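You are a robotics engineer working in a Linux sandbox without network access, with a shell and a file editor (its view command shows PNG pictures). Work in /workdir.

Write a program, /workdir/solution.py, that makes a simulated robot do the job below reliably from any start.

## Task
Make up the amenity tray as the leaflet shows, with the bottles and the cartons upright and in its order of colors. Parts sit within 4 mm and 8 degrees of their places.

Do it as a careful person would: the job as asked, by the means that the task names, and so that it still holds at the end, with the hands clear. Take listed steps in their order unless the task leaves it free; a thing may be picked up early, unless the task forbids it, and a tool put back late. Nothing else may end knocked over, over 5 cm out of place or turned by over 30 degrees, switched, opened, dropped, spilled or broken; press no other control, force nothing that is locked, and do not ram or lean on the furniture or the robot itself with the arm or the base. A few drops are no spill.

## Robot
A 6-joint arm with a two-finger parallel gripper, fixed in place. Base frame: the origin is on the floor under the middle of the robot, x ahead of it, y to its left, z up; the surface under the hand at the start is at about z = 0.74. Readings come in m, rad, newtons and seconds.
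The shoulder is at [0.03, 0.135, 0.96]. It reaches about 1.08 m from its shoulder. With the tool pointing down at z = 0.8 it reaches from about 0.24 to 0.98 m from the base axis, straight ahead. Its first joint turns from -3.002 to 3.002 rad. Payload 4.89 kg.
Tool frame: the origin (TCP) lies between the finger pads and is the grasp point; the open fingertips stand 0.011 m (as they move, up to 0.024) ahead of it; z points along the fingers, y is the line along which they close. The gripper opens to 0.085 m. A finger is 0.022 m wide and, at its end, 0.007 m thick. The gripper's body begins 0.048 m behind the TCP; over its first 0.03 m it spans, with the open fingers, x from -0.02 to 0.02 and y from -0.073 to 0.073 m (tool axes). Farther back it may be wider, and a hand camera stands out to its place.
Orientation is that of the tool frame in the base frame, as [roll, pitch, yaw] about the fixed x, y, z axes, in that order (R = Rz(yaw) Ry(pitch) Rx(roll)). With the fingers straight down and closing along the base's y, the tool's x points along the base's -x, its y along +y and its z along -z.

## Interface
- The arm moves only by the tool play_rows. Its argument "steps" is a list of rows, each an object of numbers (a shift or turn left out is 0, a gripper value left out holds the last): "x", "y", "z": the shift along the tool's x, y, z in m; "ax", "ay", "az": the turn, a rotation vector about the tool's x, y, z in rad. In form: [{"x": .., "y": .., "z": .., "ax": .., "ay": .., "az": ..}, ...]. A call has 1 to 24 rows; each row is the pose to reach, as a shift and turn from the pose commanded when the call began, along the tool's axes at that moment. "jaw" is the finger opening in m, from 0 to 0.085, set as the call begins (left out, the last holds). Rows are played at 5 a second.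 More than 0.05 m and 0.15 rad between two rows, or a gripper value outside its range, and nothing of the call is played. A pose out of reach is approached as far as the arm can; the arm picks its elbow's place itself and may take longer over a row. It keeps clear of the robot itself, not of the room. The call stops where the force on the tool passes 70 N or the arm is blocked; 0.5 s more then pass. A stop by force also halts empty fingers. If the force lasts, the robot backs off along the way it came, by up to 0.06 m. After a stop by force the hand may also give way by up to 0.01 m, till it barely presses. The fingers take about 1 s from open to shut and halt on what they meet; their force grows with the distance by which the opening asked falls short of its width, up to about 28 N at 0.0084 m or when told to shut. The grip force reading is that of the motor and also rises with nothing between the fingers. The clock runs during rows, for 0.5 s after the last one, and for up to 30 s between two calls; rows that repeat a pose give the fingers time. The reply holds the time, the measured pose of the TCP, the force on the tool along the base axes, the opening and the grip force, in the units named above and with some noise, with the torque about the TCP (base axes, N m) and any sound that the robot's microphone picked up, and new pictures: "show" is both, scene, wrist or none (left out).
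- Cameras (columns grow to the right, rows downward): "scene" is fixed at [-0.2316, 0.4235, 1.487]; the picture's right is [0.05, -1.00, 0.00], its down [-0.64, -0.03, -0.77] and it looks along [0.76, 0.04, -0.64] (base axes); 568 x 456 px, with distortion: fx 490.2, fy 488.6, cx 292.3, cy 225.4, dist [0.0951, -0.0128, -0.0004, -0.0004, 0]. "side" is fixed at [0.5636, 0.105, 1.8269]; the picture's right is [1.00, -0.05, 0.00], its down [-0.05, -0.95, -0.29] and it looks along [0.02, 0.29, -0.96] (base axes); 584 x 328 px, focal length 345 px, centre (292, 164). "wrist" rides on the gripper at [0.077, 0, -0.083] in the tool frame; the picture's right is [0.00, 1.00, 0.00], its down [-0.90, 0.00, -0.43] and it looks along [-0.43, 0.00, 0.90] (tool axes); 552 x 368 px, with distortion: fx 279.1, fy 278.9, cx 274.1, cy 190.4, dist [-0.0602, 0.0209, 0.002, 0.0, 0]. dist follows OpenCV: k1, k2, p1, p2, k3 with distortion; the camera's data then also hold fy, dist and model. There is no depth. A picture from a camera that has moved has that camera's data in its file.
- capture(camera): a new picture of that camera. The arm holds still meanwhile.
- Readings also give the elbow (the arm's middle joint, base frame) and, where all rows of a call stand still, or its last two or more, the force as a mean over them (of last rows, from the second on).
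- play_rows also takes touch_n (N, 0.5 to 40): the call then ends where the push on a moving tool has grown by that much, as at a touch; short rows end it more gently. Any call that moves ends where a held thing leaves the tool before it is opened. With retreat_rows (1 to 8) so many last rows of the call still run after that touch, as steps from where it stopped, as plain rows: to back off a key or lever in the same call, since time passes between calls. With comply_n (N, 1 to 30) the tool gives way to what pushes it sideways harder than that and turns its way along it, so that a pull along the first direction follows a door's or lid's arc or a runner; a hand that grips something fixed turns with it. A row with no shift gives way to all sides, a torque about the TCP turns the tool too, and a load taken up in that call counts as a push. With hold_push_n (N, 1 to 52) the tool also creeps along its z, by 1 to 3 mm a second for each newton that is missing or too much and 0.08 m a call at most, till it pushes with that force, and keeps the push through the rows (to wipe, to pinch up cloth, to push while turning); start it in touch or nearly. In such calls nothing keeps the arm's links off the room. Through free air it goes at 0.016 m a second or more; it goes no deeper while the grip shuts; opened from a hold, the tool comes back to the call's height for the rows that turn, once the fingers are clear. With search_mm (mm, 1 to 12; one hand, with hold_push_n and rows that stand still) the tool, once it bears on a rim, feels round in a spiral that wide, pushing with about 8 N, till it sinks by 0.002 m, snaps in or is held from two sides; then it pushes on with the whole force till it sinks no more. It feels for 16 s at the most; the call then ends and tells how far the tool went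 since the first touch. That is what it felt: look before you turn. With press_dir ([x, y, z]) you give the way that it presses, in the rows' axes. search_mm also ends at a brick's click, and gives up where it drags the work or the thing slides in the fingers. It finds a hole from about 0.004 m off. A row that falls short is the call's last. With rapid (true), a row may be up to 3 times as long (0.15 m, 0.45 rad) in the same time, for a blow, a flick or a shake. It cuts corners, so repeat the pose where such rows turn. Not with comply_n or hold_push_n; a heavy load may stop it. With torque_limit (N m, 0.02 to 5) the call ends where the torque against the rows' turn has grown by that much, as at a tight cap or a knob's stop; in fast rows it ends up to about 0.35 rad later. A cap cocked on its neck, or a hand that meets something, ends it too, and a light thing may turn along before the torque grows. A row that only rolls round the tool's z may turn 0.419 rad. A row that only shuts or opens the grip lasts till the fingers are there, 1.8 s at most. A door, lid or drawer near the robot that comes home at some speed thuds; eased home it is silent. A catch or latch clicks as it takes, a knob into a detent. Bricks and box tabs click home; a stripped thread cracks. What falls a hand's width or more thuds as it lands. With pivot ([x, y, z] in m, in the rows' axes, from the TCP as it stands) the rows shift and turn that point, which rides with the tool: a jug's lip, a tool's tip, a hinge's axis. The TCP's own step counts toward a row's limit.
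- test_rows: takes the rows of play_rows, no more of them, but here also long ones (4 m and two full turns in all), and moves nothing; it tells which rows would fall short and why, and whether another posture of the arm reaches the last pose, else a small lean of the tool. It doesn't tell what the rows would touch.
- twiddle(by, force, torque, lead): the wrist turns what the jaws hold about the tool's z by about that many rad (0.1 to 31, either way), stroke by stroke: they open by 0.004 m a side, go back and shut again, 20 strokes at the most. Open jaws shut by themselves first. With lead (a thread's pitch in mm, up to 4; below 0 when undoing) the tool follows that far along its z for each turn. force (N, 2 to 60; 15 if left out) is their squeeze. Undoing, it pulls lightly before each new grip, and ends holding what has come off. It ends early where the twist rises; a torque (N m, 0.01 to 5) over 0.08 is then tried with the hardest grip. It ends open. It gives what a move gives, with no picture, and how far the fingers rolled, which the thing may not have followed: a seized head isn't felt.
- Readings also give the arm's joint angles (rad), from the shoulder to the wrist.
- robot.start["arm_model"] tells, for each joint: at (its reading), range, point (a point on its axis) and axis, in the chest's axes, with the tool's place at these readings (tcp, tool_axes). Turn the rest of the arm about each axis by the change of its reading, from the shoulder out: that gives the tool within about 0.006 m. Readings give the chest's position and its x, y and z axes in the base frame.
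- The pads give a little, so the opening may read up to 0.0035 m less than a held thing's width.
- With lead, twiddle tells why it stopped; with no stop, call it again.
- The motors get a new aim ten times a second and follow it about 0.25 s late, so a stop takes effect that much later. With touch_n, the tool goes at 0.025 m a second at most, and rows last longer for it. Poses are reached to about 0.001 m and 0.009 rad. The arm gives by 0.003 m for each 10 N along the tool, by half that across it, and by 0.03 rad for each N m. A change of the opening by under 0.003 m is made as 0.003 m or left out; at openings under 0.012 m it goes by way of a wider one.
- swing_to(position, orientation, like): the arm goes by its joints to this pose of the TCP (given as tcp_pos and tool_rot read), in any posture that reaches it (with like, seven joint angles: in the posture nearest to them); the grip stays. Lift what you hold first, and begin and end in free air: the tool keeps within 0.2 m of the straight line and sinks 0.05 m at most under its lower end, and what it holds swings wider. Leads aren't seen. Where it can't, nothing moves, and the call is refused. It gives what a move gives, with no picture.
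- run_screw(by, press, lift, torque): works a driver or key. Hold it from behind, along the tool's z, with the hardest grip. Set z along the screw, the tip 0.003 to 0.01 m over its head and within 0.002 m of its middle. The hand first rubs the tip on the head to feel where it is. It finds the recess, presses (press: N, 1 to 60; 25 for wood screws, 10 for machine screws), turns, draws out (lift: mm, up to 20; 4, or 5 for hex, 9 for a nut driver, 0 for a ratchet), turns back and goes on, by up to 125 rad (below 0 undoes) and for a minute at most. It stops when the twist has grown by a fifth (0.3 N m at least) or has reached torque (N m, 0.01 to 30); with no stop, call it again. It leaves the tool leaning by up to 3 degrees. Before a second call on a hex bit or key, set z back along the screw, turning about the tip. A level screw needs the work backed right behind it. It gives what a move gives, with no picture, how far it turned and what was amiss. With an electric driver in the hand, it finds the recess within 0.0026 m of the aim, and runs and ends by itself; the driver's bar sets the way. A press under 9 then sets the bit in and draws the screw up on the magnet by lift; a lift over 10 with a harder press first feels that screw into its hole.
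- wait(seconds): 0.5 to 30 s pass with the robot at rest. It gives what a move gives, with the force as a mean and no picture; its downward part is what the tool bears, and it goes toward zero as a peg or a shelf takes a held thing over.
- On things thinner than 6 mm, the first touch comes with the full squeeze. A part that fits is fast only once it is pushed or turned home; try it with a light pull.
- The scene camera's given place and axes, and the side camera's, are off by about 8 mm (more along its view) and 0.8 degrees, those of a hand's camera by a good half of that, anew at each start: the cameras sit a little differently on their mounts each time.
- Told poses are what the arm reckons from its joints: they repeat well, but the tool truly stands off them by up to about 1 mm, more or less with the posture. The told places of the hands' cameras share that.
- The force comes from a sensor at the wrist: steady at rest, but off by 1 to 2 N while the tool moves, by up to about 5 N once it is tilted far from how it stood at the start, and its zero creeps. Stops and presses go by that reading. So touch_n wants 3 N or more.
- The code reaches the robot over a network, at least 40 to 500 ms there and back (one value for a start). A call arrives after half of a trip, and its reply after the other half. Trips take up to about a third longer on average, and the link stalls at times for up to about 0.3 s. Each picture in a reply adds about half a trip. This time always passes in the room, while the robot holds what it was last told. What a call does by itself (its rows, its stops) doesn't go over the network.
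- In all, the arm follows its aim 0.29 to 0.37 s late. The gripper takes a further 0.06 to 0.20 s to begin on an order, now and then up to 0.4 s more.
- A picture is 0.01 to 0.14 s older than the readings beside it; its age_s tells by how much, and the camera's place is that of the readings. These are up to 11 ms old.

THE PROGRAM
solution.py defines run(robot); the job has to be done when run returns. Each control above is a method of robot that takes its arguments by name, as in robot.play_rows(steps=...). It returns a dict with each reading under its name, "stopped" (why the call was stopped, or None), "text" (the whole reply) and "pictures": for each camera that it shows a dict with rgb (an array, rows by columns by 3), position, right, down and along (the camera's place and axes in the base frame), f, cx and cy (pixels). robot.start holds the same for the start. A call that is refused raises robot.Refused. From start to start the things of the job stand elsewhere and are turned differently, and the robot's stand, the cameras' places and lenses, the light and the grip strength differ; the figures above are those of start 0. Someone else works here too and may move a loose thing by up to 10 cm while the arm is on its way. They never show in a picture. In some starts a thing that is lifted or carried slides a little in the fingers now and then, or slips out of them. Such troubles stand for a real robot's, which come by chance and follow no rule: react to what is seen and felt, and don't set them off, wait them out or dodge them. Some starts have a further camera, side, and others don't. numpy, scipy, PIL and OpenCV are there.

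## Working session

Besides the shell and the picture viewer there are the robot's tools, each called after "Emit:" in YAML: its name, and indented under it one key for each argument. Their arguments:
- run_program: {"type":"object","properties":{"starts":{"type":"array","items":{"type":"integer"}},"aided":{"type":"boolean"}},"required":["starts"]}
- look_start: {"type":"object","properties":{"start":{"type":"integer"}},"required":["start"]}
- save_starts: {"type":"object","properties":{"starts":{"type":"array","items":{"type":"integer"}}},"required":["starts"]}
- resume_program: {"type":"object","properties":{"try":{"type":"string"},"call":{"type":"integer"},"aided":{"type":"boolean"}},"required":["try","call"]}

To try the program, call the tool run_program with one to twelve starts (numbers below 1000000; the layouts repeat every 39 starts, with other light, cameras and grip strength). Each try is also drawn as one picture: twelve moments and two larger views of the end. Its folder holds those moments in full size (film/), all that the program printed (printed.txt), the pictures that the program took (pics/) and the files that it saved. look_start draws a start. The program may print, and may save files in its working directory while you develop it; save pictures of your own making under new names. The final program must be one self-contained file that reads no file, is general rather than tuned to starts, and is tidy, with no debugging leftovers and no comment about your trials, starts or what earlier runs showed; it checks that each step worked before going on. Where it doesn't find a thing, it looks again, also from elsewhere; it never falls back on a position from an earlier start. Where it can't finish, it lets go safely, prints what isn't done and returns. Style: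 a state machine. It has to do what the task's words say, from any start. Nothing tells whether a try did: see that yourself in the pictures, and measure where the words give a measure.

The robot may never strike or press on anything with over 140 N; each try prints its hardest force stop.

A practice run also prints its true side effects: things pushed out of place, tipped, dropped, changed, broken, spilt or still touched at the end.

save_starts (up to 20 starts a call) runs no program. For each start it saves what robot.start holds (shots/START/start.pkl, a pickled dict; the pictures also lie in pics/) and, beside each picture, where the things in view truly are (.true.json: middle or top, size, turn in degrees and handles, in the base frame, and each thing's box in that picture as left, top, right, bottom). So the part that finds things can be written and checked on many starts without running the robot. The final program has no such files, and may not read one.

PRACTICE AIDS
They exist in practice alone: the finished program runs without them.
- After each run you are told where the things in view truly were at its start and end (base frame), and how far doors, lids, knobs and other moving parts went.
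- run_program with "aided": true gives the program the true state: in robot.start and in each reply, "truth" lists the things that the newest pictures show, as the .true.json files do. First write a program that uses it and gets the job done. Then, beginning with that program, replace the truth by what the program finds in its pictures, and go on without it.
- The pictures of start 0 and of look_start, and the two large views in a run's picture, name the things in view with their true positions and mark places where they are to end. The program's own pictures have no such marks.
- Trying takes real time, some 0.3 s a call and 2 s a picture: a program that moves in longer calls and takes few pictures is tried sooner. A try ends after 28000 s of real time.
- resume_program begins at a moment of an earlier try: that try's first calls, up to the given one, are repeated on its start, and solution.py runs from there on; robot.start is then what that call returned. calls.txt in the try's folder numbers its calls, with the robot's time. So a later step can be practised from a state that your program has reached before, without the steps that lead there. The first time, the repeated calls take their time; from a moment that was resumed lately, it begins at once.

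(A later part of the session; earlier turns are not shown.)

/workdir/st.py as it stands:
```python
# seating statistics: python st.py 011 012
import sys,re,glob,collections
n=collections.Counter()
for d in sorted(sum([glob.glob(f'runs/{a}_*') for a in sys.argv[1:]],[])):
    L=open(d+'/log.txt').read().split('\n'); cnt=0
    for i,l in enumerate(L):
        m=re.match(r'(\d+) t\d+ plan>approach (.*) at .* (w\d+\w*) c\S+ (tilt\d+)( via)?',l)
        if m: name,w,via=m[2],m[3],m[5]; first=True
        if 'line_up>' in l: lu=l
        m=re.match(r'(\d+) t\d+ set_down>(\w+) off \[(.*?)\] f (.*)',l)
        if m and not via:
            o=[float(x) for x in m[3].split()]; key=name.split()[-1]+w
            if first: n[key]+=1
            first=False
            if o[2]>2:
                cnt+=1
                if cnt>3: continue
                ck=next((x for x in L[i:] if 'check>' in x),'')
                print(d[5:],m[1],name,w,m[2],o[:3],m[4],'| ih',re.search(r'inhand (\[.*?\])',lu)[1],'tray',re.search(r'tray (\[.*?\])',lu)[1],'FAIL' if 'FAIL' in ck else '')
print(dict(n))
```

Emit:
run_program:
  starts: [138,139,140,141,142,143,145,146,147,149,150,151]

```text
start 138: the program ran to its end; ended at 891 s after 415 calls; force stops 0; side effects: none; picture: runs/014_start138/film.png
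truly, at the start (base frame, m): bamboo bottle stand middle [0.462, 0.75, 0.766], turned 167.0 degrees; guest shampoo bottle middle [0.417, 0.559, 0.794], turned -45.0 degrees; guest conditioner bottle middle [0.371, 0.683, 0.794], turned 83.0 degrees; guest body wash bottle middle [0.315, 0.655, 0.794], turned -68.0 degrees; guest lotion bottle middle [0.455, 0.62, 0.794], turned -136.0 degrees; soap saucer middle [0.228, 0.581, 0.759], turned -104.0 degrees; wrapped soap middle [0.342, 0.495, 0.761], turned -158.0 degrees; frosted rinsing glass middle [0.86, 0.352, 0.79], turned 168.0 degrees; glass cover middle [0.77, 0.207, 0.756], turned 54.0 degrees; frosted rinsing glass middle [0.909, 0.235, 0.79], turned -43.0 degrees; glass cover middle [0.886, 0.123, 0.755], turned -169.0 degrees; dental kit carton middle [0.855, 0.029, 0.75], turned 69.0 degrees; shower cap carton middle [0.678, 0.122, 0.783], turned -42.0 degrees; cotton pad carton middle [0.644, 0.179, 0.783], turned 31.0 degrees; amenity tray middle [0.587, 0.396, 0.762], turned -45.0 degrees; amenity board middle [0.605, 0.414, 0.745], turned -45.0 degrees
truly, at the end (base frame, m): bamboo bottle stand middle [0.575, 0.48, 0.772], turned 135.0 degrees; guest shampoo bottle middle [0.53, 0.525, 0.806], turned 171.0 degrees; guest conditioner bottle middle [0.56, 0.494, 0.806], turned -172.0 degrees; guest body wash bottle middle [0.59, 0.465, 0.806], turned -169.0 degrees; guest lotion bottle middle [0.619, 0.435, 0.806], turned 42.0 degrees; soap saucer middle [0.485, 0.437, 0.772], turned -45.0 degrees; wrapped soap middle [0.485, 0.437, 0.784], turned 135.0 degrees; frosted rinsing glass middle [0.661, 0.389, 0.796], turned -82.0 degrees; glass cover middle [0.661, 0.39, 0.831], turned 164.0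 degrees; frosted rinsing glass middle [0.708, 0.343, 0.796], turned 77.0 degrees; glass cover middle [0.708, 0.342, 0.831], turned -170.0 degrees; dental kit carton middle [0.554, 0.364, 0.789], turned 134.0 degrees; shower cap carton middle [0.596, 0.322, 0.789], turned -45.0 degrees; cotton pad carton middle [0.635, 0.282, 0.789], turned -45.0 degrees; amenity tray middle [0.587, 0.396, 0.762], turned -45.0 degrees; amenity board middle [0.605, 0.414, 0.745], turned -45.0 degrees
The tray is made up as the leaflet shows.

start 139: the program ran to its end; ended at 778 s after 367 calls; force stops 0; side effects: none; picture: runs/014_start139/film.png
truly, at the start (base frame, m): bamboo bottle stand middle [0.379, 0.87, 0.766], turned -44.0 degrees; guest shampoo bottle middle [0.354, 0.656, 0.794], turned 40.0 degrees; guest conditioner bottle middle [0.28, 0.84, 0.794], turned 157.0 degrees; guest body wash bottle middle [0.32, 0.78, 0.794], turned 43.0 degrees; guest lotion bottle middle [0.396, 0.75, 0.794], turned -45.0 degrees; soap saucer middle [0.184, 0.727, 0.759], turned -29.0 degrees; wrapped soap middle [0.268, 0.603, 0.761], turned 170.0 degrees; frosted rinsing glass middle [0.771, 0.467, 0.79], turned -45.0 degrees; glass cover middle [0.702, 0.342, 0.756], turned -33.0 degrees; frosted rinsing glass middle [0.903, 0.388, 0.79], turned -163.0 degrees; glass cover middle [0.808, 0.272, 0.756], turned 147.0 degrees; dental kit carton middle [0.725, 0.23, 0.783], turned -45.0 degrees; shower cap carton middle [0.61, 0.267, 0.783], turned 133.0 degrees; cotton pad carton middle [0.671, 0.284, 0.783], turned -45.0 degrees
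truly, at the end (base frame, m): bamboo bottle stand middle [0.503, 0.621, 0.772], turned -45.0 degrees; guest shampoo bottle middle [0.458, 0.666, 0.806], turned -69.0 degrees; guest conditioner bottle middle [0.488, 0.636, 0.806], turned 169.0 degrees; guest body wash bottle middle [0.517, 0.606, 0.806], turned -23.0 degrees; guest lotion bottle middle [0.548, 0.576, 0.806], turned 45.0 degrees; soap saucer middle [0.414, 0.577, 0.772], turned -45.0 degrees; wrapped soap middle [0.415, 0.577, 0.784], turned 135.0 degrees; frosted rinsing glass middle [0.59, 0.53, 0.796], turned -109.0 degrees; glass cover middle [0.59, 0.53, 0.831], turned 78.0 degrees; frosted rinsing glass middle [0.637, 0.484, 0.796], turned -72.0 degrees; glass cover middle [0.637, 0.483, 0.831], turned 86.0 degrees; dental kit carton middle [0.484, 0.505, 0.789], turned -45.0 degrees; shower cap carton middle [0.525, 0.464, 0.789], turned 135.0 degrees; cotton pad carton middle [0.565, 0.423, 0.789], turned 135.0 degrees; amenity tray middle [0.516, 0.537, 0.762], turned -45.0 degrees; amenity board middle [0.534, 0.555, 0.745], turned -45.0 degrees
The tray is made up as the leaflet shows.

start 140: the program ran to its end; ended at 816 s after 399 calls; force stops 0; side effects: none; picture: runs/014_start140/film.png
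truly, at the start (base frame, m): bamboo bottle stand middle [0.732, 0.155, 0.766], turned -90.0 degrees; guest shampoo bottle middle [0.596, 0.145, 0.794], turned -178.0 degrees; guest conditioner bottle middle [0.671, 0.248, 0.794], turned -30.0 degrees; guest body wash bottle middle [0.608, 0.253, 0.794], turned -47.0 degrees; guest lotion bottle middle [0.66, 0.1, 0.794], turned -90.0 degrees; soap saucer middle [0.426, 0.146, 0.755], turned -140.0 degrees; wrapped soap middle [0.512, 0.085, 0.761], turned -90.0 degrees; frosted rinsing glass middle [0.717, -0.383, 0.79], turned 95.0 degrees; glass cover middle [0.609, -0.362, 0.756], turned 125.0 degrees; frosted rinsing glass middle [0.753, -0.508, 0.79], turned -35.0 degrees; glass cover middle [0.636, -0.497, 0.756], turned 126.0 degrees; dental kit carton middle [0.554, -0.496, 0.783], turned -55.0 degrees; shower cap carton middle [0.477, -0.371, 0.783], turned 39.0 degrees; cotton pad carton middle [0.525, -0.424, 0.783], turned -90.0 degrees; amenity tray middle [0.595, -0.135, 0.762], turned -90.0 degrees; amenity board middle [0.62, -0.135, 0.745], turned -90.0 degrees
truly, at the end (base frame, m): bamboo bottle stand middle [0.644, -0.066, 0.772], turned -89.0 degrees; guest shampoo bottle middle [0.643, -0.003, 0.806], turned -137.0 degrees; guest conditioner bottle middle [0.643, -0.045, 0.806], turned -134.0 degrees; guest body wash bottle middle [0.645, -0.088, 0.806], turned -51.0 degrees; guest lotion bottle middle [0.644, -0.129, 0.806], turned -32.0 degrees; soap saucer middle [0.55, -0.036, 0.772], turned -89.0 degrees; wrapped soap middle [0.55, -0.037, 0.784], turned -89.0 degrees; frosted rinsing glass middle [0.644, -0.191, 0.796], turned -115.0 degrees; glass cover middle [0.644, -0.191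, 0.831], turned 22.0 degrees; frosted rinsing glass middle [0.645, -0.258, 0.796], turned -20.0 degrees; glass cover middle [0.646, -0.258, 0.831], turned -2.0 degrees; dental kit carton middle [0.549, -0.136, 0.789], turned 91.0 degrees; shower cap carton middle [0.55, -0.194, 0.789], turned 91.0 degrees; cotton pad carton middle [0.551, -0.251, 0.789], turned -89.0 degrees; amenity tray middle [0.595, -0.135, 0.762], turned -89.0 degrees; amenity board middle [0.62, -0.135, 0.745], turned -90.0 degrees
The tray is made up as the leaflet shows.

start 141: the program ran to its end; ended at 816 s after 402 calls; force stops 0; side effects: none; picture: runs/014_start141/film.png
truly, at the start (base frame, m): bamboo bottle stand middle [0.745, 0.42, 0.766], turned -86.0 degrees; guest shampoo bottle middle [0.462, 0.211, 0.794], turned -98.0 degrees; guest conditioner bottle middle [0.593, 0.354, 0.794], turned 2.0 degrees; guest body wash bottle middle [0.594, 0.412, 0.794], turned -40.0 degrees; guest lotion bottle middle [0.735, 0.258, 0.794], turned 47.0 degrees; soap saucer middle [0.447, 0.354, 0.757], turned -180.0 degrees; wrapped soap middle [0.512, 0.235, 0.761], turned -90.0 degrees; frosted rinsing glass middle [0.725, -0.215, 0.79], turned -90.0 degrees; glass cover middle [0.63, -0.215, 0.756], turned -90.0 degrees; frosted rinsing glass middle [0.75, -0.352, 0.79], turned 155.0 degrees; glass cover middle [0.602, -0.3, 0.756], turned 135.0 degrees; dental kit carton middle [0.648, -0.379, 0.783], turned 81.0 degrees; shower cap carton middle [0.479, -0.24, 0.783], turned 35.0 degrees; cotton pad carton middle [0.478, -0.186, 0.783], turned -175.0 degrees
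truly, at the end (base frame, m): bamboo bottle stand middle [0.646, 0.083, 0.772], turned -90.0 degrees; guest shampoo bottle middle [0.646, 0.146, 0.806], turned 126.0 degrees; guest conditioner bottle middle [0.645, 0.103, 0.806], turned -178.0 degrees; guest body wash bottle middle [0.646, 0.062, 0.806], turned 135.0 degrees; guest lotion bottle middle [0.645, 0.019, 0.806], turned -137.0 degrees; soap saucer middle [0.551, 0.116, 0.772], turned 90.0 degrees; wrapped soap middle [0.552, 0.115, 0.784], turned -90.0 degrees; frosted rinsing glass middle [0.643, -0.041, 0.796], turned 174.0 degrees; glass cover middle [0.643, -0.041, 0.831], turned 126.0 degrees; frosted rinsing glass middle [0.643, -0.109, 0.796], turned 49.0 degrees; glass cover middle [0.644, -0.109, 0.831], turned -50.0 degrees; dental kit carton middle [0.549, 0.014, 0.789], turned 90.0 degrees; shower cap carton middle [0.549, -0.043, 0.789], turned 90.0 degrees; cotton pad carton middle [0.55, -0.102, 0.789], turned 90.0 degrees; amenity tray middle [0.595, 0.015, 0.762], turned -90.0 degrees; amenity board middle [0.62, 0.015, 0.745], turned -90.0 degrees
The tray is made up as the leaflet shows.

start 142: the program ran to its end; ended at 896 s after 371 calls; force stops 0; side effects: none; picture: runs/014_start142/film.png
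truly, at the start (base frame, m): bamboo bottle stand middle [0.373, 0.733, 0.766], turned -45.0 degrees; guest shampoo bottle middle [0.341, 0.614, 0.794], turned -27.0 degrees; guest conditioner bottle middle [0.246, 0.759, 0.794], turned -133.0 degrees; guest body wash bottle middle [0.283, 0.646, 0.794], turned 71.0 degrees; guest lotion bottle middle [0.294, 0.433, 0.794], turned 56.0 degrees; soap saucer middle [0.162, 0.6, 0.759], turned 3.0 degrees; wrapped soap middle [0.267, 0.528, 0.761], turned -45.0 degrees; frosted rinsing glass middle [0.76, 0.357, 0.79], turned -18.0 degrees; glass cover middle [0.681, 0.319, 0.756], turned 46.0 degrees; frosted rinsing glass middle [0.848, 0.315, 0.79], turned -149.0 degrees; glass cover middle [0.797, 0.166, 0.754], turned 90.0 degrees; dental kit carton middle [0.723, 0.131, 0.783], turned -22.0 degrees; shower cap carton middle [0.614, 0.256, 0.783], turned -59.0 degrees; cotton pad carton middle [0.691, 0.243, 0.783], turned -120.0 degrees
truly, at the end (base frame, m): bamboo bottle stand middle [0.468, 0.515, 0.772], turned -45.0 degrees; guest shampoo bottle middle [0.423, 0.559, 0.806], turned -22.0 degrees; guest conditioner bottle middle [0.452, 0.531, 0.806], turned -26.0 degrees; guest body wash bottle middle [0.482, 0.501, 0.806], turned 6.0 degrees; guest lotion bottle middle [0.512, 0.471, 0.806], turned 101.0 degrees; soap saucer middle [0.379, 0.471, 0.772], turned 135.0 degrees; wrapped soap middle [0.378, 0.471, 0.784], turned 135.0 degrees; frosted rinsing glass middle [0.556, 0.425, 0.796], turned -145.0 degrees; glass cover middle [0.556, 0.425, 0.831], turned -114.0 degrees; frosted rinsing glass middle [0.602, 0.377, 0.796], turned 121.0 degrees; glass cover middle [0.602, 0.377, 0.831], turned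 73.0 degrees; dental kit carton middle [0.448, 0.399, 0.789], turned 135.0 degrees; shower cap carton middle [0.489, 0.357, 0.789], turned -45.0 degrees; cotton pad carton middle [0.531, 0.317, 0.789], turned 135.0 degrees; amenity tray middle [0.481, 0.431, 0.762], turned -45.0 degrees; amenity board middle [0.499, 0.449, 0.745], turned -45.0 degrees
The tray is made up as the leaflet shows.

start 143: the program ran to its end; ended at 752 s after 387 calls; force stops 0; side effects: none; picture: runs/014_start143/film.png
truly, at the start (base frame, m): bamboo bottle stand middle [0.239, 0.872, 0.766], turned -39.0 degrees; guest shampoo bottle middle [0.287, 0.446, 0.794], turned 126.0 degrees; guest conditioner bottle middle [0.253, 0.768, 0.794], turned -27.0 degrees; guest body wash bottle middle [0.151, 0.779, 0.794], turned 124.0 degrees; guest lotion bottle middle [0.29, 0.714, 0.794], turned -45.0 degrees; soap saucer middle [0.071, 0.704, 0.759], turned 178.0 degrees; wrapped soap middle [0.243, 0.639, 0.761], turned -176.0 degrees; frosted rinsing glass middle [0.699, 0.413, 0.79], turned 97.0 degrees; glass cover middle [0.509, 0.225, 0.756], turned 140.0 degrees; frosted rinsing glass middle [0.77, 0.335, 0.79], turned -59.0 degrees; glass cover middle [0.735, 0.244, 0.754], turned -149.0 degrees; dental kit carton middle [0.694, 0.306, 0.783], turned -170.0 degrees; shower cap carton middle [0.467, 0.277, 0.783], turned -140.0 degrees; cotton pad carton middle [0.606, 0.294, 0.783], turned -134.0 degrees
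truly, at the end (base frame, m): bamboo bottle stand middle [0.398, 0.586, 0.772], turned -45.0 degrees; guest shampoo bottle middle [0.353, 0.63, 0.806], turned -113.0 degrees; guest conditioner bottle middle [0.383, 0.6, 0.806], turned -171.0 degrees; guest body wash bottle middle [0.413, 0.57, 0.806], turned -121.0 degrees; guest lotion bottle middle [0.442, 0.541, 0.806], turned -116.0 degrees; soap saucer middle [0.309, 0.542, 0.772], turned 135.0 degrees; wrapped soap middle [0.309, 0.541, 0.784], turned -45.0 degrees; frosted rinsing glass middle [0.484, 0.496, 0.796], turned -95.0 degrees; glass cover middle [0.484, 0.496, 0.831], turned 131.0 degrees; frosted rinsing glass middle [0.531, 0.449, 0.796], turned -84.0 degrees; glass cover middle [0.531, 0.449, 0.831], turned -30.0 degrees; dental kit carton middle [0.378, 0.469, 0.789], turned -45.0 degrees; shower cap carton middle [0.419, 0.429, 0.789], turned -45.0 degrees; cotton pad carton middle [0.46, 0.387, 0.789], turned -44.0 degrees; amenity tray middle [0.41, 0.502, 0.762], turned -45.0 degrees; amenity board middle [0.428, 0.52, 0.745], turned -45.0 degrees
The tray is made up as the leaflet shows.

start 145: the program ran to its end; ended at 872 s after 448 calls; force stops 0; side effects: none; picture: runs/014_start145/film.png
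truly, at the start (base frame, m): bamboo bottle stand middle [0.395, 0.777, 0.766], turned 50.0 degrees; guest shampoo bottle middle [0.316, 0.562, 0.794], turned -176.0 degrees; guest conditioner bottle middle [0.284, 0.687, 0.794], turned -167.0 degrees; guest body wash bottle middle [0.185, 0.692, 0.794], turned -167.0 degrees; guest lotion bottle middle [0.245, 0.545, 0.794], turned -78.0 degrees; soap saucer middle [0.117, 0.615, 0.759], turned -148.0 degrees; wrapped soap middle [0.263, 0.461, 0.761], turned 140.0 degrees; frosted rinsing glass middle [0.767, 0.328, 0.79], turned 35.0 degrees; glass cover middle [0.668, 0.293, 0.756], turned -45.0 degrees; frosted rinsing glass middle [0.887, 0.317, 0.785], turned -58.0 degrees; glass cover middle [0.739, 0.223, 0.756], turned -45.0 degrees; dental kit carton middle [0.799, 0.242, 0.783], turned -47.0 degrees; shower cap carton middle [0.641, 0.209, 0.783], turned -87.0 degrees; cotton pad carton middle [0.6, 0.156, 0.783], turned -59.0 degrees
truly, at the end (base frame, m): bamboo bottle stand middle [0.468, 0.515, 0.772], turned 135.0 degrees; guest shampoo bottle middle [0.423, 0.56, 0.806], turned 118.0 degrees; guest conditioner bottle middle [0.454, 0.53, 0.806], turned -47.0 degrees; guest body wash bottle middle [0.483, 0.5, 0.806], turned 10.0 degrees; guest lotion bottle middle [0.513, 0.47, 0.806], turned -162.0 degrees; soap saucer middle [0.379, 0.47, 0.772], turned 135.0 degrees; wrapped soap middle [0.38, 0.469, 0.784], turned -45.0 degrees; frosted rinsing glass middle [0.555, 0.425, 0.796], turned -171.0 degrees; glass cover middle [0.555, 0.425, 0.831], turned -25.0 degrees; frosted rinsing glass middle [0.602, 0.378, 0.796], turned 61.0 degrees; glass cover middle [0.603, 0.377, 0.831], turned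 91.0 degrees; dental kit carton middle [0.448, 0.398, 0.789], turned -45.0 degrees; shower cap carton middle [0.49, 0.358, 0.789], turned 135.0 degrees; cotton pad carton middle [0.53, 0.317, 0.789], turned -45.0 degrees; amenity tray middle [0.481, 0.431, 0.762], turned -45.0 degrees; amenity board middle [0.499, 0.449, 0.745], turned -45.0 degrees
The tray is made up as the leaflet shows.

start 146: the program ran to its end; ended at 857 s after 449 calls; force stops 0; side effects: none; picture: runs/014_start146/film.png
truly, at the start (base frame, m): bamboo bottle stand middle [0.302, 0.804, 0.766], turned -45.0 degrees; guest shampoo bottle middle [0.24, 0.665, 0.794], turned -45.0 degrees; guest conditioner bottle middle [0.216, 0.788, 0.794], turned -45.0 degrees; guest body wash bottle middle [0.094, 0.835, 0.756], turned 44.0 degrees; guest lotion bottle middle [0.268, 0.738, 0.794], turned 127.0 degrees; soap saucer middle [0.059, 0.703, 0.759], turned -29.0 degrees; wrapped soap middle [0.202, 0.626, 0.761], turned 125.0 degrees; frosted rinsing glass middle [0.665, 0.431, 0.79], turned -45.0 degrees; glass cover middle [0.503, 0.22, 0.756], turned 36.0 degrees; frosted rinsing glass middle [0.709, 0.365, 0.79], turned -61.0 degrees; glass cover middle [0.731, 0.252, 0.755], turned 26.0 degrees; dental kit carton middle [0.659, 0.286, 0.783], turned 35.0 degrees; shower cap carton middle [0.584, 0.344, 0.783], turned 78.0 degrees; cotton pad carton middle [0.573, 0.267, 0.783], turned 20.0 degrees; amenity tray middle [0.41, 0.502, 0.762], turned -45.0 degrees; amenity board middle [0.428, 0.52, 0.745], turned -45.0 degrees
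truly, at the end (base frame, m): bamboo bottle stand middle [0.396, 0.585, 0.772], turned 135.0 degrees; guest shampoo bottle middle [0.351, 0.63, 0.806], turned -87.0 degrees; guest conditioner bottle middle [0.381, 0.6, 0.806], turned -35.0 degrees; guest body wash bottle middle [0.41, 0.571, 0.806], turned 55.0 degrees; guest lotion bottle middle [0.44, 0.54, 0.806], turned -133.0 degrees; soap saucer middle [0.308, 0.542, 0.772], turned -45.0 degrees; wrapped soap middle [0.309, 0.541, 0.784], turned 135.0 degrees; frosted rinsing glass middle [0.484, 0.496, 0.796], turned 131.0 degrees; glass cover middle [0.483, 0.496, 0.831], turned 147.0 degrees; frosted rinsing glass middle [0.532, 0.448, 0.796], turned -7.0 degrees; glass cover middle [0.532, 0.448, 0.831], turned 11.0 degrees; dental kit carton middle [0.377, 0.47, 0.789], turned -45.0 degrees; shower cap carton middle [0.419, 0.428, 0.789], turned 135.0 degrees; cotton pad carton middle [0.46, 0.387, 0.789], turned 135.0 degrees; amenity tray middle [0.41, 0.502, 0.762], turned -45.0 degrees; amenity board middle [0.428, 0.52, 0.745], turned -45.0 degrees
The tray is made up as the leaflet shows.

start 147: the program ran to its end; ended at 815 s after 376 calls; force stops 0; side effects: none; picture: runs/014_start147/film.png
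truly, at the start (base frame, m): bamboo bottle stand middle [0.744, 0.293, 0.766], turned 92.0 degrees; guest shampoo bottle middle [0.59, 0.2, 0.794], turned -90.0 degrees; guest conditioner bottle middle [0.66, 0.305, 0.794], turned -90.0 degrees; guest body wash bottle middle [0.627, 0.356, 0.794], turned 71.0 degrees; guest lotion bottle middle [0.636, 0.254, 0.794], turned -63.0 degrees; soap saucer middle [0.544, 0.327, 0.759], turned -100.0 degrees; wrapped soap middle [0.47, 0.21, 0.761], turned 0.0 degrees; frosted rinsing glass middle [0.718, -0.286, 0.79], turned -39.0 degrees; glass cover middle [0.63, -0.265, 0.756], turned -90.0 degrees; frosted rinsing glass middle [0.762, -0.417, 0.79], turned 107.0 degrees; glass cover middle [0.624, -0.394, 0.756], turned -136.0 degrees; dental kit carton middle [0.544, -0.428, 0.783], turned 104.0 degrees; shower cap carton middle [0.553, -0.317, 0.783], turned -148.0 degrees; cotton pad carton middle [0.467, -0.259, 0.783], turned -37.0 degrees; amenity tray middle [0.595, -0.035, 0.762], turned -90.0 degrees
truly, at the end (base frame, m): bamboo bottle stand middle [0.645, 0.033, 0.772], turned -90.0 degrees; guest shampoo bottle middle [0.644, 0.096, 0.806], turned 94.0 degrees; guest conditioner bottle middle [0.644, 0.054, 0.806], turned 96.0 degrees; guest body wash bottle middle [0.644, 0.013, 0.806], turned 125.0 degrees; guest lotion bottle middle [0.644, -0.03, 0.806], turned 56.0 degrees; soap saucer middle [0.551, 0.066, 0.772], turned -90.0 degrees; wrapped soap middle [0.551, 0.065, 0.784], turned -90.0 degrees; frosted rinsing glass middle [0.642, -0.092, 0.796], turned -158.0 degrees; glass cover middle [0.643, -0.092, 0.831], turned -76.0 degrees; frosted rinsing glass middle [0.643, -0.159, 0.796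], turned 6.0 degrees; glass cover middle [0.643, -0.159, 0.831], turned 134.0 degrees; dental kit carton middle [0.549, -0.035, 0.789], turned -90.0 degrees; shower cap carton middle [0.548, -0.093, 0.789], turned 90.0 degrees; cotton pad carton middle [0.548, -0.15, 0.789], turned -90.0 degrees; amenity tray middle [0.595, -0.035, 0.762], turned -90.0 degrees; amenity board middle [0.62, -0.035, 0.745], turned -90.0 degrees
The tray is made up as the leaflet shows.

start 149: the program ran to its end; ended at 724 s after 373 calls; force stops 0; side effects: none; picture: runs/014_start149/film.png
truly, at the start (base frame, m): bamboo bottle stand middle [0.397, 0.78, 0.766], turned 150.0 degrees; guest shampoo bottle middle [0.387, 0.579, 0.794], turned -160.0 degrees; guest conditioner bottle middle [0.357, 0.718, 0.794], turned -45.0 degrees; guest body wash bottle middle [0.324, 0.626, 0.794], turned -146.0 degrees; guest lotion bottle middle [0.471, 0.324, 0.794], turned 43.0 degrees; soap saucer middle [0.175, 0.619, 0.759], turned -166.0 degrees; wrapped soap middle [0.306, 0.53, 0.761], turned -2.0 degrees; frosted rinsing glass middle [0.763, 0.326, 0.79], turned -175.0 degrees; glass cover middle [0.632, 0.161, 0.756], turned -169.0 degrees; frosted rinsing glass middle [0.909, 0.235, 0.79], turned -12.0 degrees; glass cover middle [0.761, 0.212, 0.756], turned -45.0 degrees; dental kit carton middle [0.834, 0.175, 0.783], turned 84.0 degrees; shower cap carton middle [0.653, 0.231, 0.783], turned -45.0 degrees; cotton pad carton middle [0.706, 0.177, 0.783], turned -45.0 degrees; amenity tray middle [0.552, 0.431, 0.762], turned -45.0 degrees; amenity board middle [0.569, 0.449, 0.745], turned -45.0 degrees
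truly, at the end (base frame, m): bamboo bottle stand middle [0.539, 0.515, 0.772], turned -45.0 degrees; guest shampoo bottle middle [0.494, 0.56, 0.806], turned -9.0 degrees; guest conditioner bottle middle [0.525, 0.529, 0.806], turned 107.0 degrees; guest body wash bottle middle [0.555, 0.5, 0.806], turned 178.0 degrees; guest lotion bottle middle [0.584, 0.469, 0.806], turned -33.0 degrees; soap saucer middle [0.451, 0.471, 0.772], turned -45.0 degrees; wrapped soap middle [0.451, 0.471, 0.784], turned 135.0 degrees; frosted rinsing glass middle [0.626, 0.425, 0.796], turned 125.0 degrees; glass cover middle [0.674, 0.377, 0.831], turned -58.0 degrees; frosted rinsing glass middle [0.674, 0.378, 0.796], turned -57.0 degrees; glass cover middle [0.626, 0.425, 0.831], turned -126.0 degrees; dental kit carton middle [0.52, 0.399, 0.789], turned 135.0 degrees; shower cap carton middle [0.56, 0.358, 0.789], turned 135.0 degrees; cotton pad carton middle [0.601, 0.317, 0.789], turned 135.0 degrees; amenity tray middle [0.552, 0.431, 0.762], turned -45.0 degrees; amenity board middle [0.569, 0.449, 0.745], turned -45.0 degrees
The tray is made up as the leaflet shows.

start 150: the program ran to its end; ended at 824 s after 408 calls; force stops 0; side effects: none; picture: runs/014_start150/film.png
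truly, at the start (base frame, m): bamboo bottle stand middle [0.421, 0.761, 0.766], turned -51.0 degrees; guest shampoo bottle middle [0.374, 0.624, 0.794], turned 152.0 degrees; guest conditioner bottle middle [0.316, 0.647, 0.794], turned -154.0 degrees; guest body wash bottle middle [0.262, 0.694, 0.794], turned 149.0 degrees; guest lotion bottle middle [0.412, 0.384, 0.794], turned 179.0 degrees; soap saucer middle [0.223, 0.595, 0.759], turned 115.0 degrees; wrapped soap middle [0.306, 0.534, 0.761], turned 29.0 degrees; frosted rinsing glass middle [0.81, 0.346, 0.79], turned -67.0 degrees; glass cover middle [0.739, 0.293, 0.756], turned -45.0 degrees; frosted rinsing glass middle [0.94, 0.268, 0.79], turned -147.0 degrees; glass cover middle [0.839, 0.182, 0.756], turned -104.0 degrees; dental kit carton middle [0.764, 0.209, 0.783], turned 48.0 degrees; shower cap carton middle [0.651, 0.152, 0.783], turned 66.0 degrees; cotton pad carton middle [0.706, 0.228, 0.783], turned -120.0 degrees
truly, at the end (base frame, m): bamboo bottle stand middle [0.539, 0.514, 0.772], turned -45.0 degrees; guest shampoo bottle middle [0.495, 0.558, 0.806], turned -6.0 degrees; guest conditioner bottle middle [0.524, 0.529, 0.806], turned 167.0 degrees; guest body wash bottle middle [0.554, 0.499, 0.806], turned 97.0 degrees; guest lotion bottle middle [0.584, 0.47, 0.806], turned 33.0 degrees; soap saucer middle [0.45, 0.471, 0.772], turned -45.0 degrees; wrapped soap middle [0.45, 0.471, 0.784], turned 135.0 degrees; frosted rinsing glass middle [0.627, 0.425, 0.796], turned 51.0 degrees; glass cover middle [0.627, 0.425, 0.831], turned 15.0 degrees; frosted rinsing glass middle [0.674, 0.377, 0.796], turned -6.0 degrees; glass cover middle [0.674, 0.377, 0.831], turned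 -88.0 degrees; dental kit carton middle [0.519, 0.399, 0.789], turned -45.0 degrees; shower cap carton middle [0.559, 0.358, 0.789], turned -45.0 degrees; cotton pad carton middle [0.601, 0.316, 0.789], turned 135.0 degrees; amenity tray middle [0.552, 0.431, 0.762], turned -45.0 degrees; amenity board middle [0.569, 0.449, 0.745], turned -45.0 degrees
The tray is made up as the leaflet shows.

start 151: the program ran to its end; ended at 868 s after 437 calls; force stops 0; side effects: none; picture: runs/014_start151/film.png
truly, at the start (base frame, m): bamboo bottle stand middle [0.354, 0.966, 0.766], turned 63.0 degrees; guest shampoo bottle middle [0.3, 0.717, 0.794], turned -80.0 degrees; guest conditioner bottle middle [0.31, 0.837, 0.794], turned 127.0 degrees; guest body wash bottle middle [0.223, 0.876, 0.794], turned 48.0 degrees; guest lotion bottle middle [0.412, 0.856, 0.794], turned 94.0 degrees; soap saucer middle [0.135, 0.75, 0.759], turned 82.0 degrees; wrapped soap middle [0.24, 0.663, 0.761], turned 47.0 degrees; frosted rinsing glass middle [0.569, 0.31, 0.79], turned -55.0 degrees; glass cover middle [0.668, 0.435, 0.756], turned -45.0 degrees; frosted rinsing glass middle [0.764, 0.383, 0.79], turned -144.0 degrees; glass cover middle [0.823, 0.334, 0.754], turned 135.0 degrees; dental kit carton middle [0.75, 0.206, 0.75], turned 17.0 degrees; shower cap carton middle [0.602, 0.389, 0.783], turned 130.0 degrees; cotton pad carton middle [0.648, 0.332, 0.783], turned 71.0 degrees; amenity tray middle [0.481, 0.573, 0.762], turned -45.0 degrees; amenity board middle [0.499, 0.59, 0.745], turned -45.0 degrees
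truly, at the end (base frame, m): bamboo bottle stand middle [0.467, 0.656, 0.772], turned 135.0 degrees; guest shampoo bottle middle [0.422, 0.701, 0.806], turned 65.0 degrees; guest conditioner bottle middle [0.452, 0.671, 0.806], turned 77.0 degrees; guest body wash bottle middle [0.481, 0.641, 0.806], turned 9.0 degrees; guest lotion bottle middle [0.511, 0.611, 0.806], turned -170.0 degrees; soap saucer middle [0.379, 0.611, 0.772], turned -45.0 degrees; wrapped soap middle [0.379, 0.611, 0.784], turned -45.0 degrees; frosted rinsing glass middle [0.555, 0.567, 0.796], turned -51.0 degrees; glass cover middle [0.554, 0.567, 0.831], turned -145.0 degrees; frosted rinsing glass middle [0.602, 0.518, 0.796], turned 87.0 degrees; glass cover middle [0.602, 0.518, 0.831], turned -45.0 degrees; dental kit carton middle [0.448, 0.539, 0.789], turned 135.0 degrees; shower cap carton middle [0.49, 0.499, 0.789], turned -45.0 degrees; cotton pad carton middle [0.529, 0.458, 0.789], turned -45.0 degrees; amenity tray middle [0.481, 0.573, 0.762], turned -45.0 degrees; amenity board middle [0.499, 0.59, 0.745], turned -45.0 degrees
The tray is made up as the leaflet shows.
```

```bash
cd /workdir && ls && cat build.sh && for s in 138 139 140 141 142 143 145 146 147 149 150 151; do echo "== $s"; python lg.py "014*t$s" | grep -E 'LOST|FAIL|NOWAY|LEANT|NOPLAN|none|REFUS' | head -8; done; python st.py 014
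```

```text
__pycache__
base0.py
build.sh
cal12.pkl
cal12b.pkl
cal12c.pkl
cal12d.pkl
col.py
col2.py
col3.py
collect.py
colors.pkl
dev.py
ed.py
exp1.py
exp2.py
lab.py
labels.pkl
lg.py
m0.py
m1.py
m2.py
m3.py
m4.py
m5.py
mont.py
pics
plans.pkl
plot.py
rec.py
runs
shots
solution.py
src
st.py
start0
stress.py
sv.py
t1.py
t2.py
t_chk.py
t_cls.py
t_find.py
t_find2.py
t_leaf.py
t_lu.py
t_rep.py
t_rep2.py
t_rim.py
t_tray.py
t_world.py
trays.pkl
tru.py
v
#!/bin/bash
# ./build.sh [extra files]: no args = final program
cd /workdir; cat src/*.py "$@" > solution.py; python -m py_compile solution.py && wc -l solution.py
== 138
184 glass at [342 114 40 0 0 36] w54 c0.5 tilt0 |184 approach>choose  LOST ['glass'] |S191 glass #1 [286 137 40 0 0 45] moved 59.7 q0.82
== 139
== 140
== 141
207 glass cover at [230 35 7 0 0 90] w60 c1.5 tilt0 |207 approach>choose  LOST ['glass cover'] |S210 glass cover #1 [230 35 7 0 0 99] moved 0.3 q0.71
263 saucer at [-339 -148 7 8 -8 90] w56 c1.5 tilt10 |263 approach>choose  LOST ['saucer'] |S270 saucer #1 [-357 -204 -1 0 0 84] moved 59.6 q0.84
== 142
== 143
228 glass cover at [412 47 4 7 13 53] w60 c1.5 tilt14 |228 approach>choose  LOST ['glass cover'] |S235 glass cover #1 [484 0 -4 0 0 48] moved 86.0 q0.77
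== 145
163 glass at [275 128 40 0 0 41] w54 c0.5 tilt0 <STOP 175 row 13: the held thing left the tool [ 0.6 -0.1 -0.1]> THUD |173 carry>NOWAY stopped in row 13: the held thing left the tool |175 recover>choose  |S176 glass #1 [49 43 52 8 -27 28] moved 109.5 q0.73
295 soap at [-175 -133 11 0 0 -175] w36 c1.1 tilt0 <STOP 306 row 7: the held thing left the tool [ 0.  -0.1 -0.2]> |305 carry>NOWAY stopped in row 7: the held thing left the tool |306 recover>choose  |S308 soap #1 [-175 -157 8 90 2 2] moved 125.0 q0.89
== 146
 |S49 glass #1 none |S49 glass #2 none |S49 glass #3 [307 114 40 0 0 36] q0.67
85 bottle stand at [-290 137 16 0 0 180] w46 c1.5 tilt15 |85 approach>choose  LOST ['bottle stand'] |S92 bottle stand #1 [-232 154 16 0 0 179] moved 60.6 q0.80
== 147
== 149
== 150
49 bottle stand at [-325 141 16 0 0 174] w46 c0.9 tilt0 |49 approach>choose  LOST ['bottle stand'] |S56 bottle stand #1 [-276 94 16 0 0 174] moved 67.9 q0.82
66 bottle stand at [-276 94 16 0 0 174] w46 c1.1 tilt15 <STOP 77 row 6: the held thing left the tool [0.  1.1 0.1]> |76 carry>NOWAY stopped in row 6: the held thing left the tool |77 recover>choose  |S79 bottle stand #1 [-276 94 16 0 0 174] moved 127.8 q0.82
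== 151
 |S49 glass #1 none |S49 glass #2 none |S49 glass #3 none |S85 glass #4 [334 68 40 0 0 54] q0.75
314 soap at [-235 -107 11 0 0 92] w36 c1.1 tilt0 <STOP 325 row 5: the held thing left the tool [-0.2 -0.3 -0.1]> |324 carry>NOWAY stopped in row 5: the held thing left the tool |325 recover>choose  |S327 soap #1 [-232 -107 11 0 0 93] moved 110.8 q0.76
014_start140 352 black carton w20 carry [0.0, 0.1, 26.0] [ 0.4  0.2 -0.5] | ih [-0.7  0.  -0.2 -0.   0.2  0. ] tray [ 0.3 -0.   0. ] 
014_start140 358 black carton w20 carry [-0.2, 0.0, 26.4] [ 0.8 -0.3  0. ] | ih [-0.4  0.2 -0.3 -0.  -1.   0. ] tray [-0.1  0.2 -0. ] 
014_start140 366 black carton w20 carry [0.8, -1.1, 26.4] [ 0.7  0.3 -0.7] | ih [-0.3 -0.3  0.1  0.  -0.1 -0. ] tray [0. 0. 0.] 
014_start145 429 black carton w20 release [-0.2, -0.6, 2.1] [-1.5 -0.9  4.7] | ih [ 0.9  0.1  1.7 -0.  -0.6  0. ] tray [ 0.2 -0.1  0.1] 
014_start147 307 blue carton w20 carry [0.7, -0.2, 26.0] [-0.4 -0.3 -0.2] | ih [ 0.4 -0.1  1.3 -0.   0.7 -0. ] tray [ 0.4 -0.1 -0. ] 
014_start147 313 blue carton w20 release [0.1, 0.1, 2.4] [0.  2.2 7.4] | ih [ 0.5  0.5  1.3 -0.1 -1.9  0. ] tray [ 0.2  0.1 -0. ] 
014_start150 191 pink bottle w32 release [-0.2, 0.5, 3.5] [-0.4  2.2  9.1] | ih [ 0.5  0.3  1.6  0.1  1.  -0. ] tray [-0.3  0.2 -0.1] 
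014_start150 367 orange carton w20 release [-0.3, -0.1, 3.7] [-1.8  0.8  8.3] | ih [-0.6 -0.3  0.  -0.1 -0.4 -0. ] tray [0. 0. 0.] 
{'standw46': 12, 'bottlew32': 48, 'glassw54': 24, 'coverw60': 24, 'saucerw56': 12, 'soapw36': 12, 'cartonw44': 2, 'cartonw20': 34}
```

```bash
cd /workdir; wc -l src/*
```

```text
  152 src/a_geometry.py
  100 src/b_edges.py
  103 src/c_kit.py
   39 src/d0_color.py
  160 src/d_view.py
  116 src/e_tray.py
  128 src/f_find.py
  163 src/g_arm.py
  241 src/h_world.py
  305 src/i_plan.py
  358 src/j_job.py
 1865 total
```

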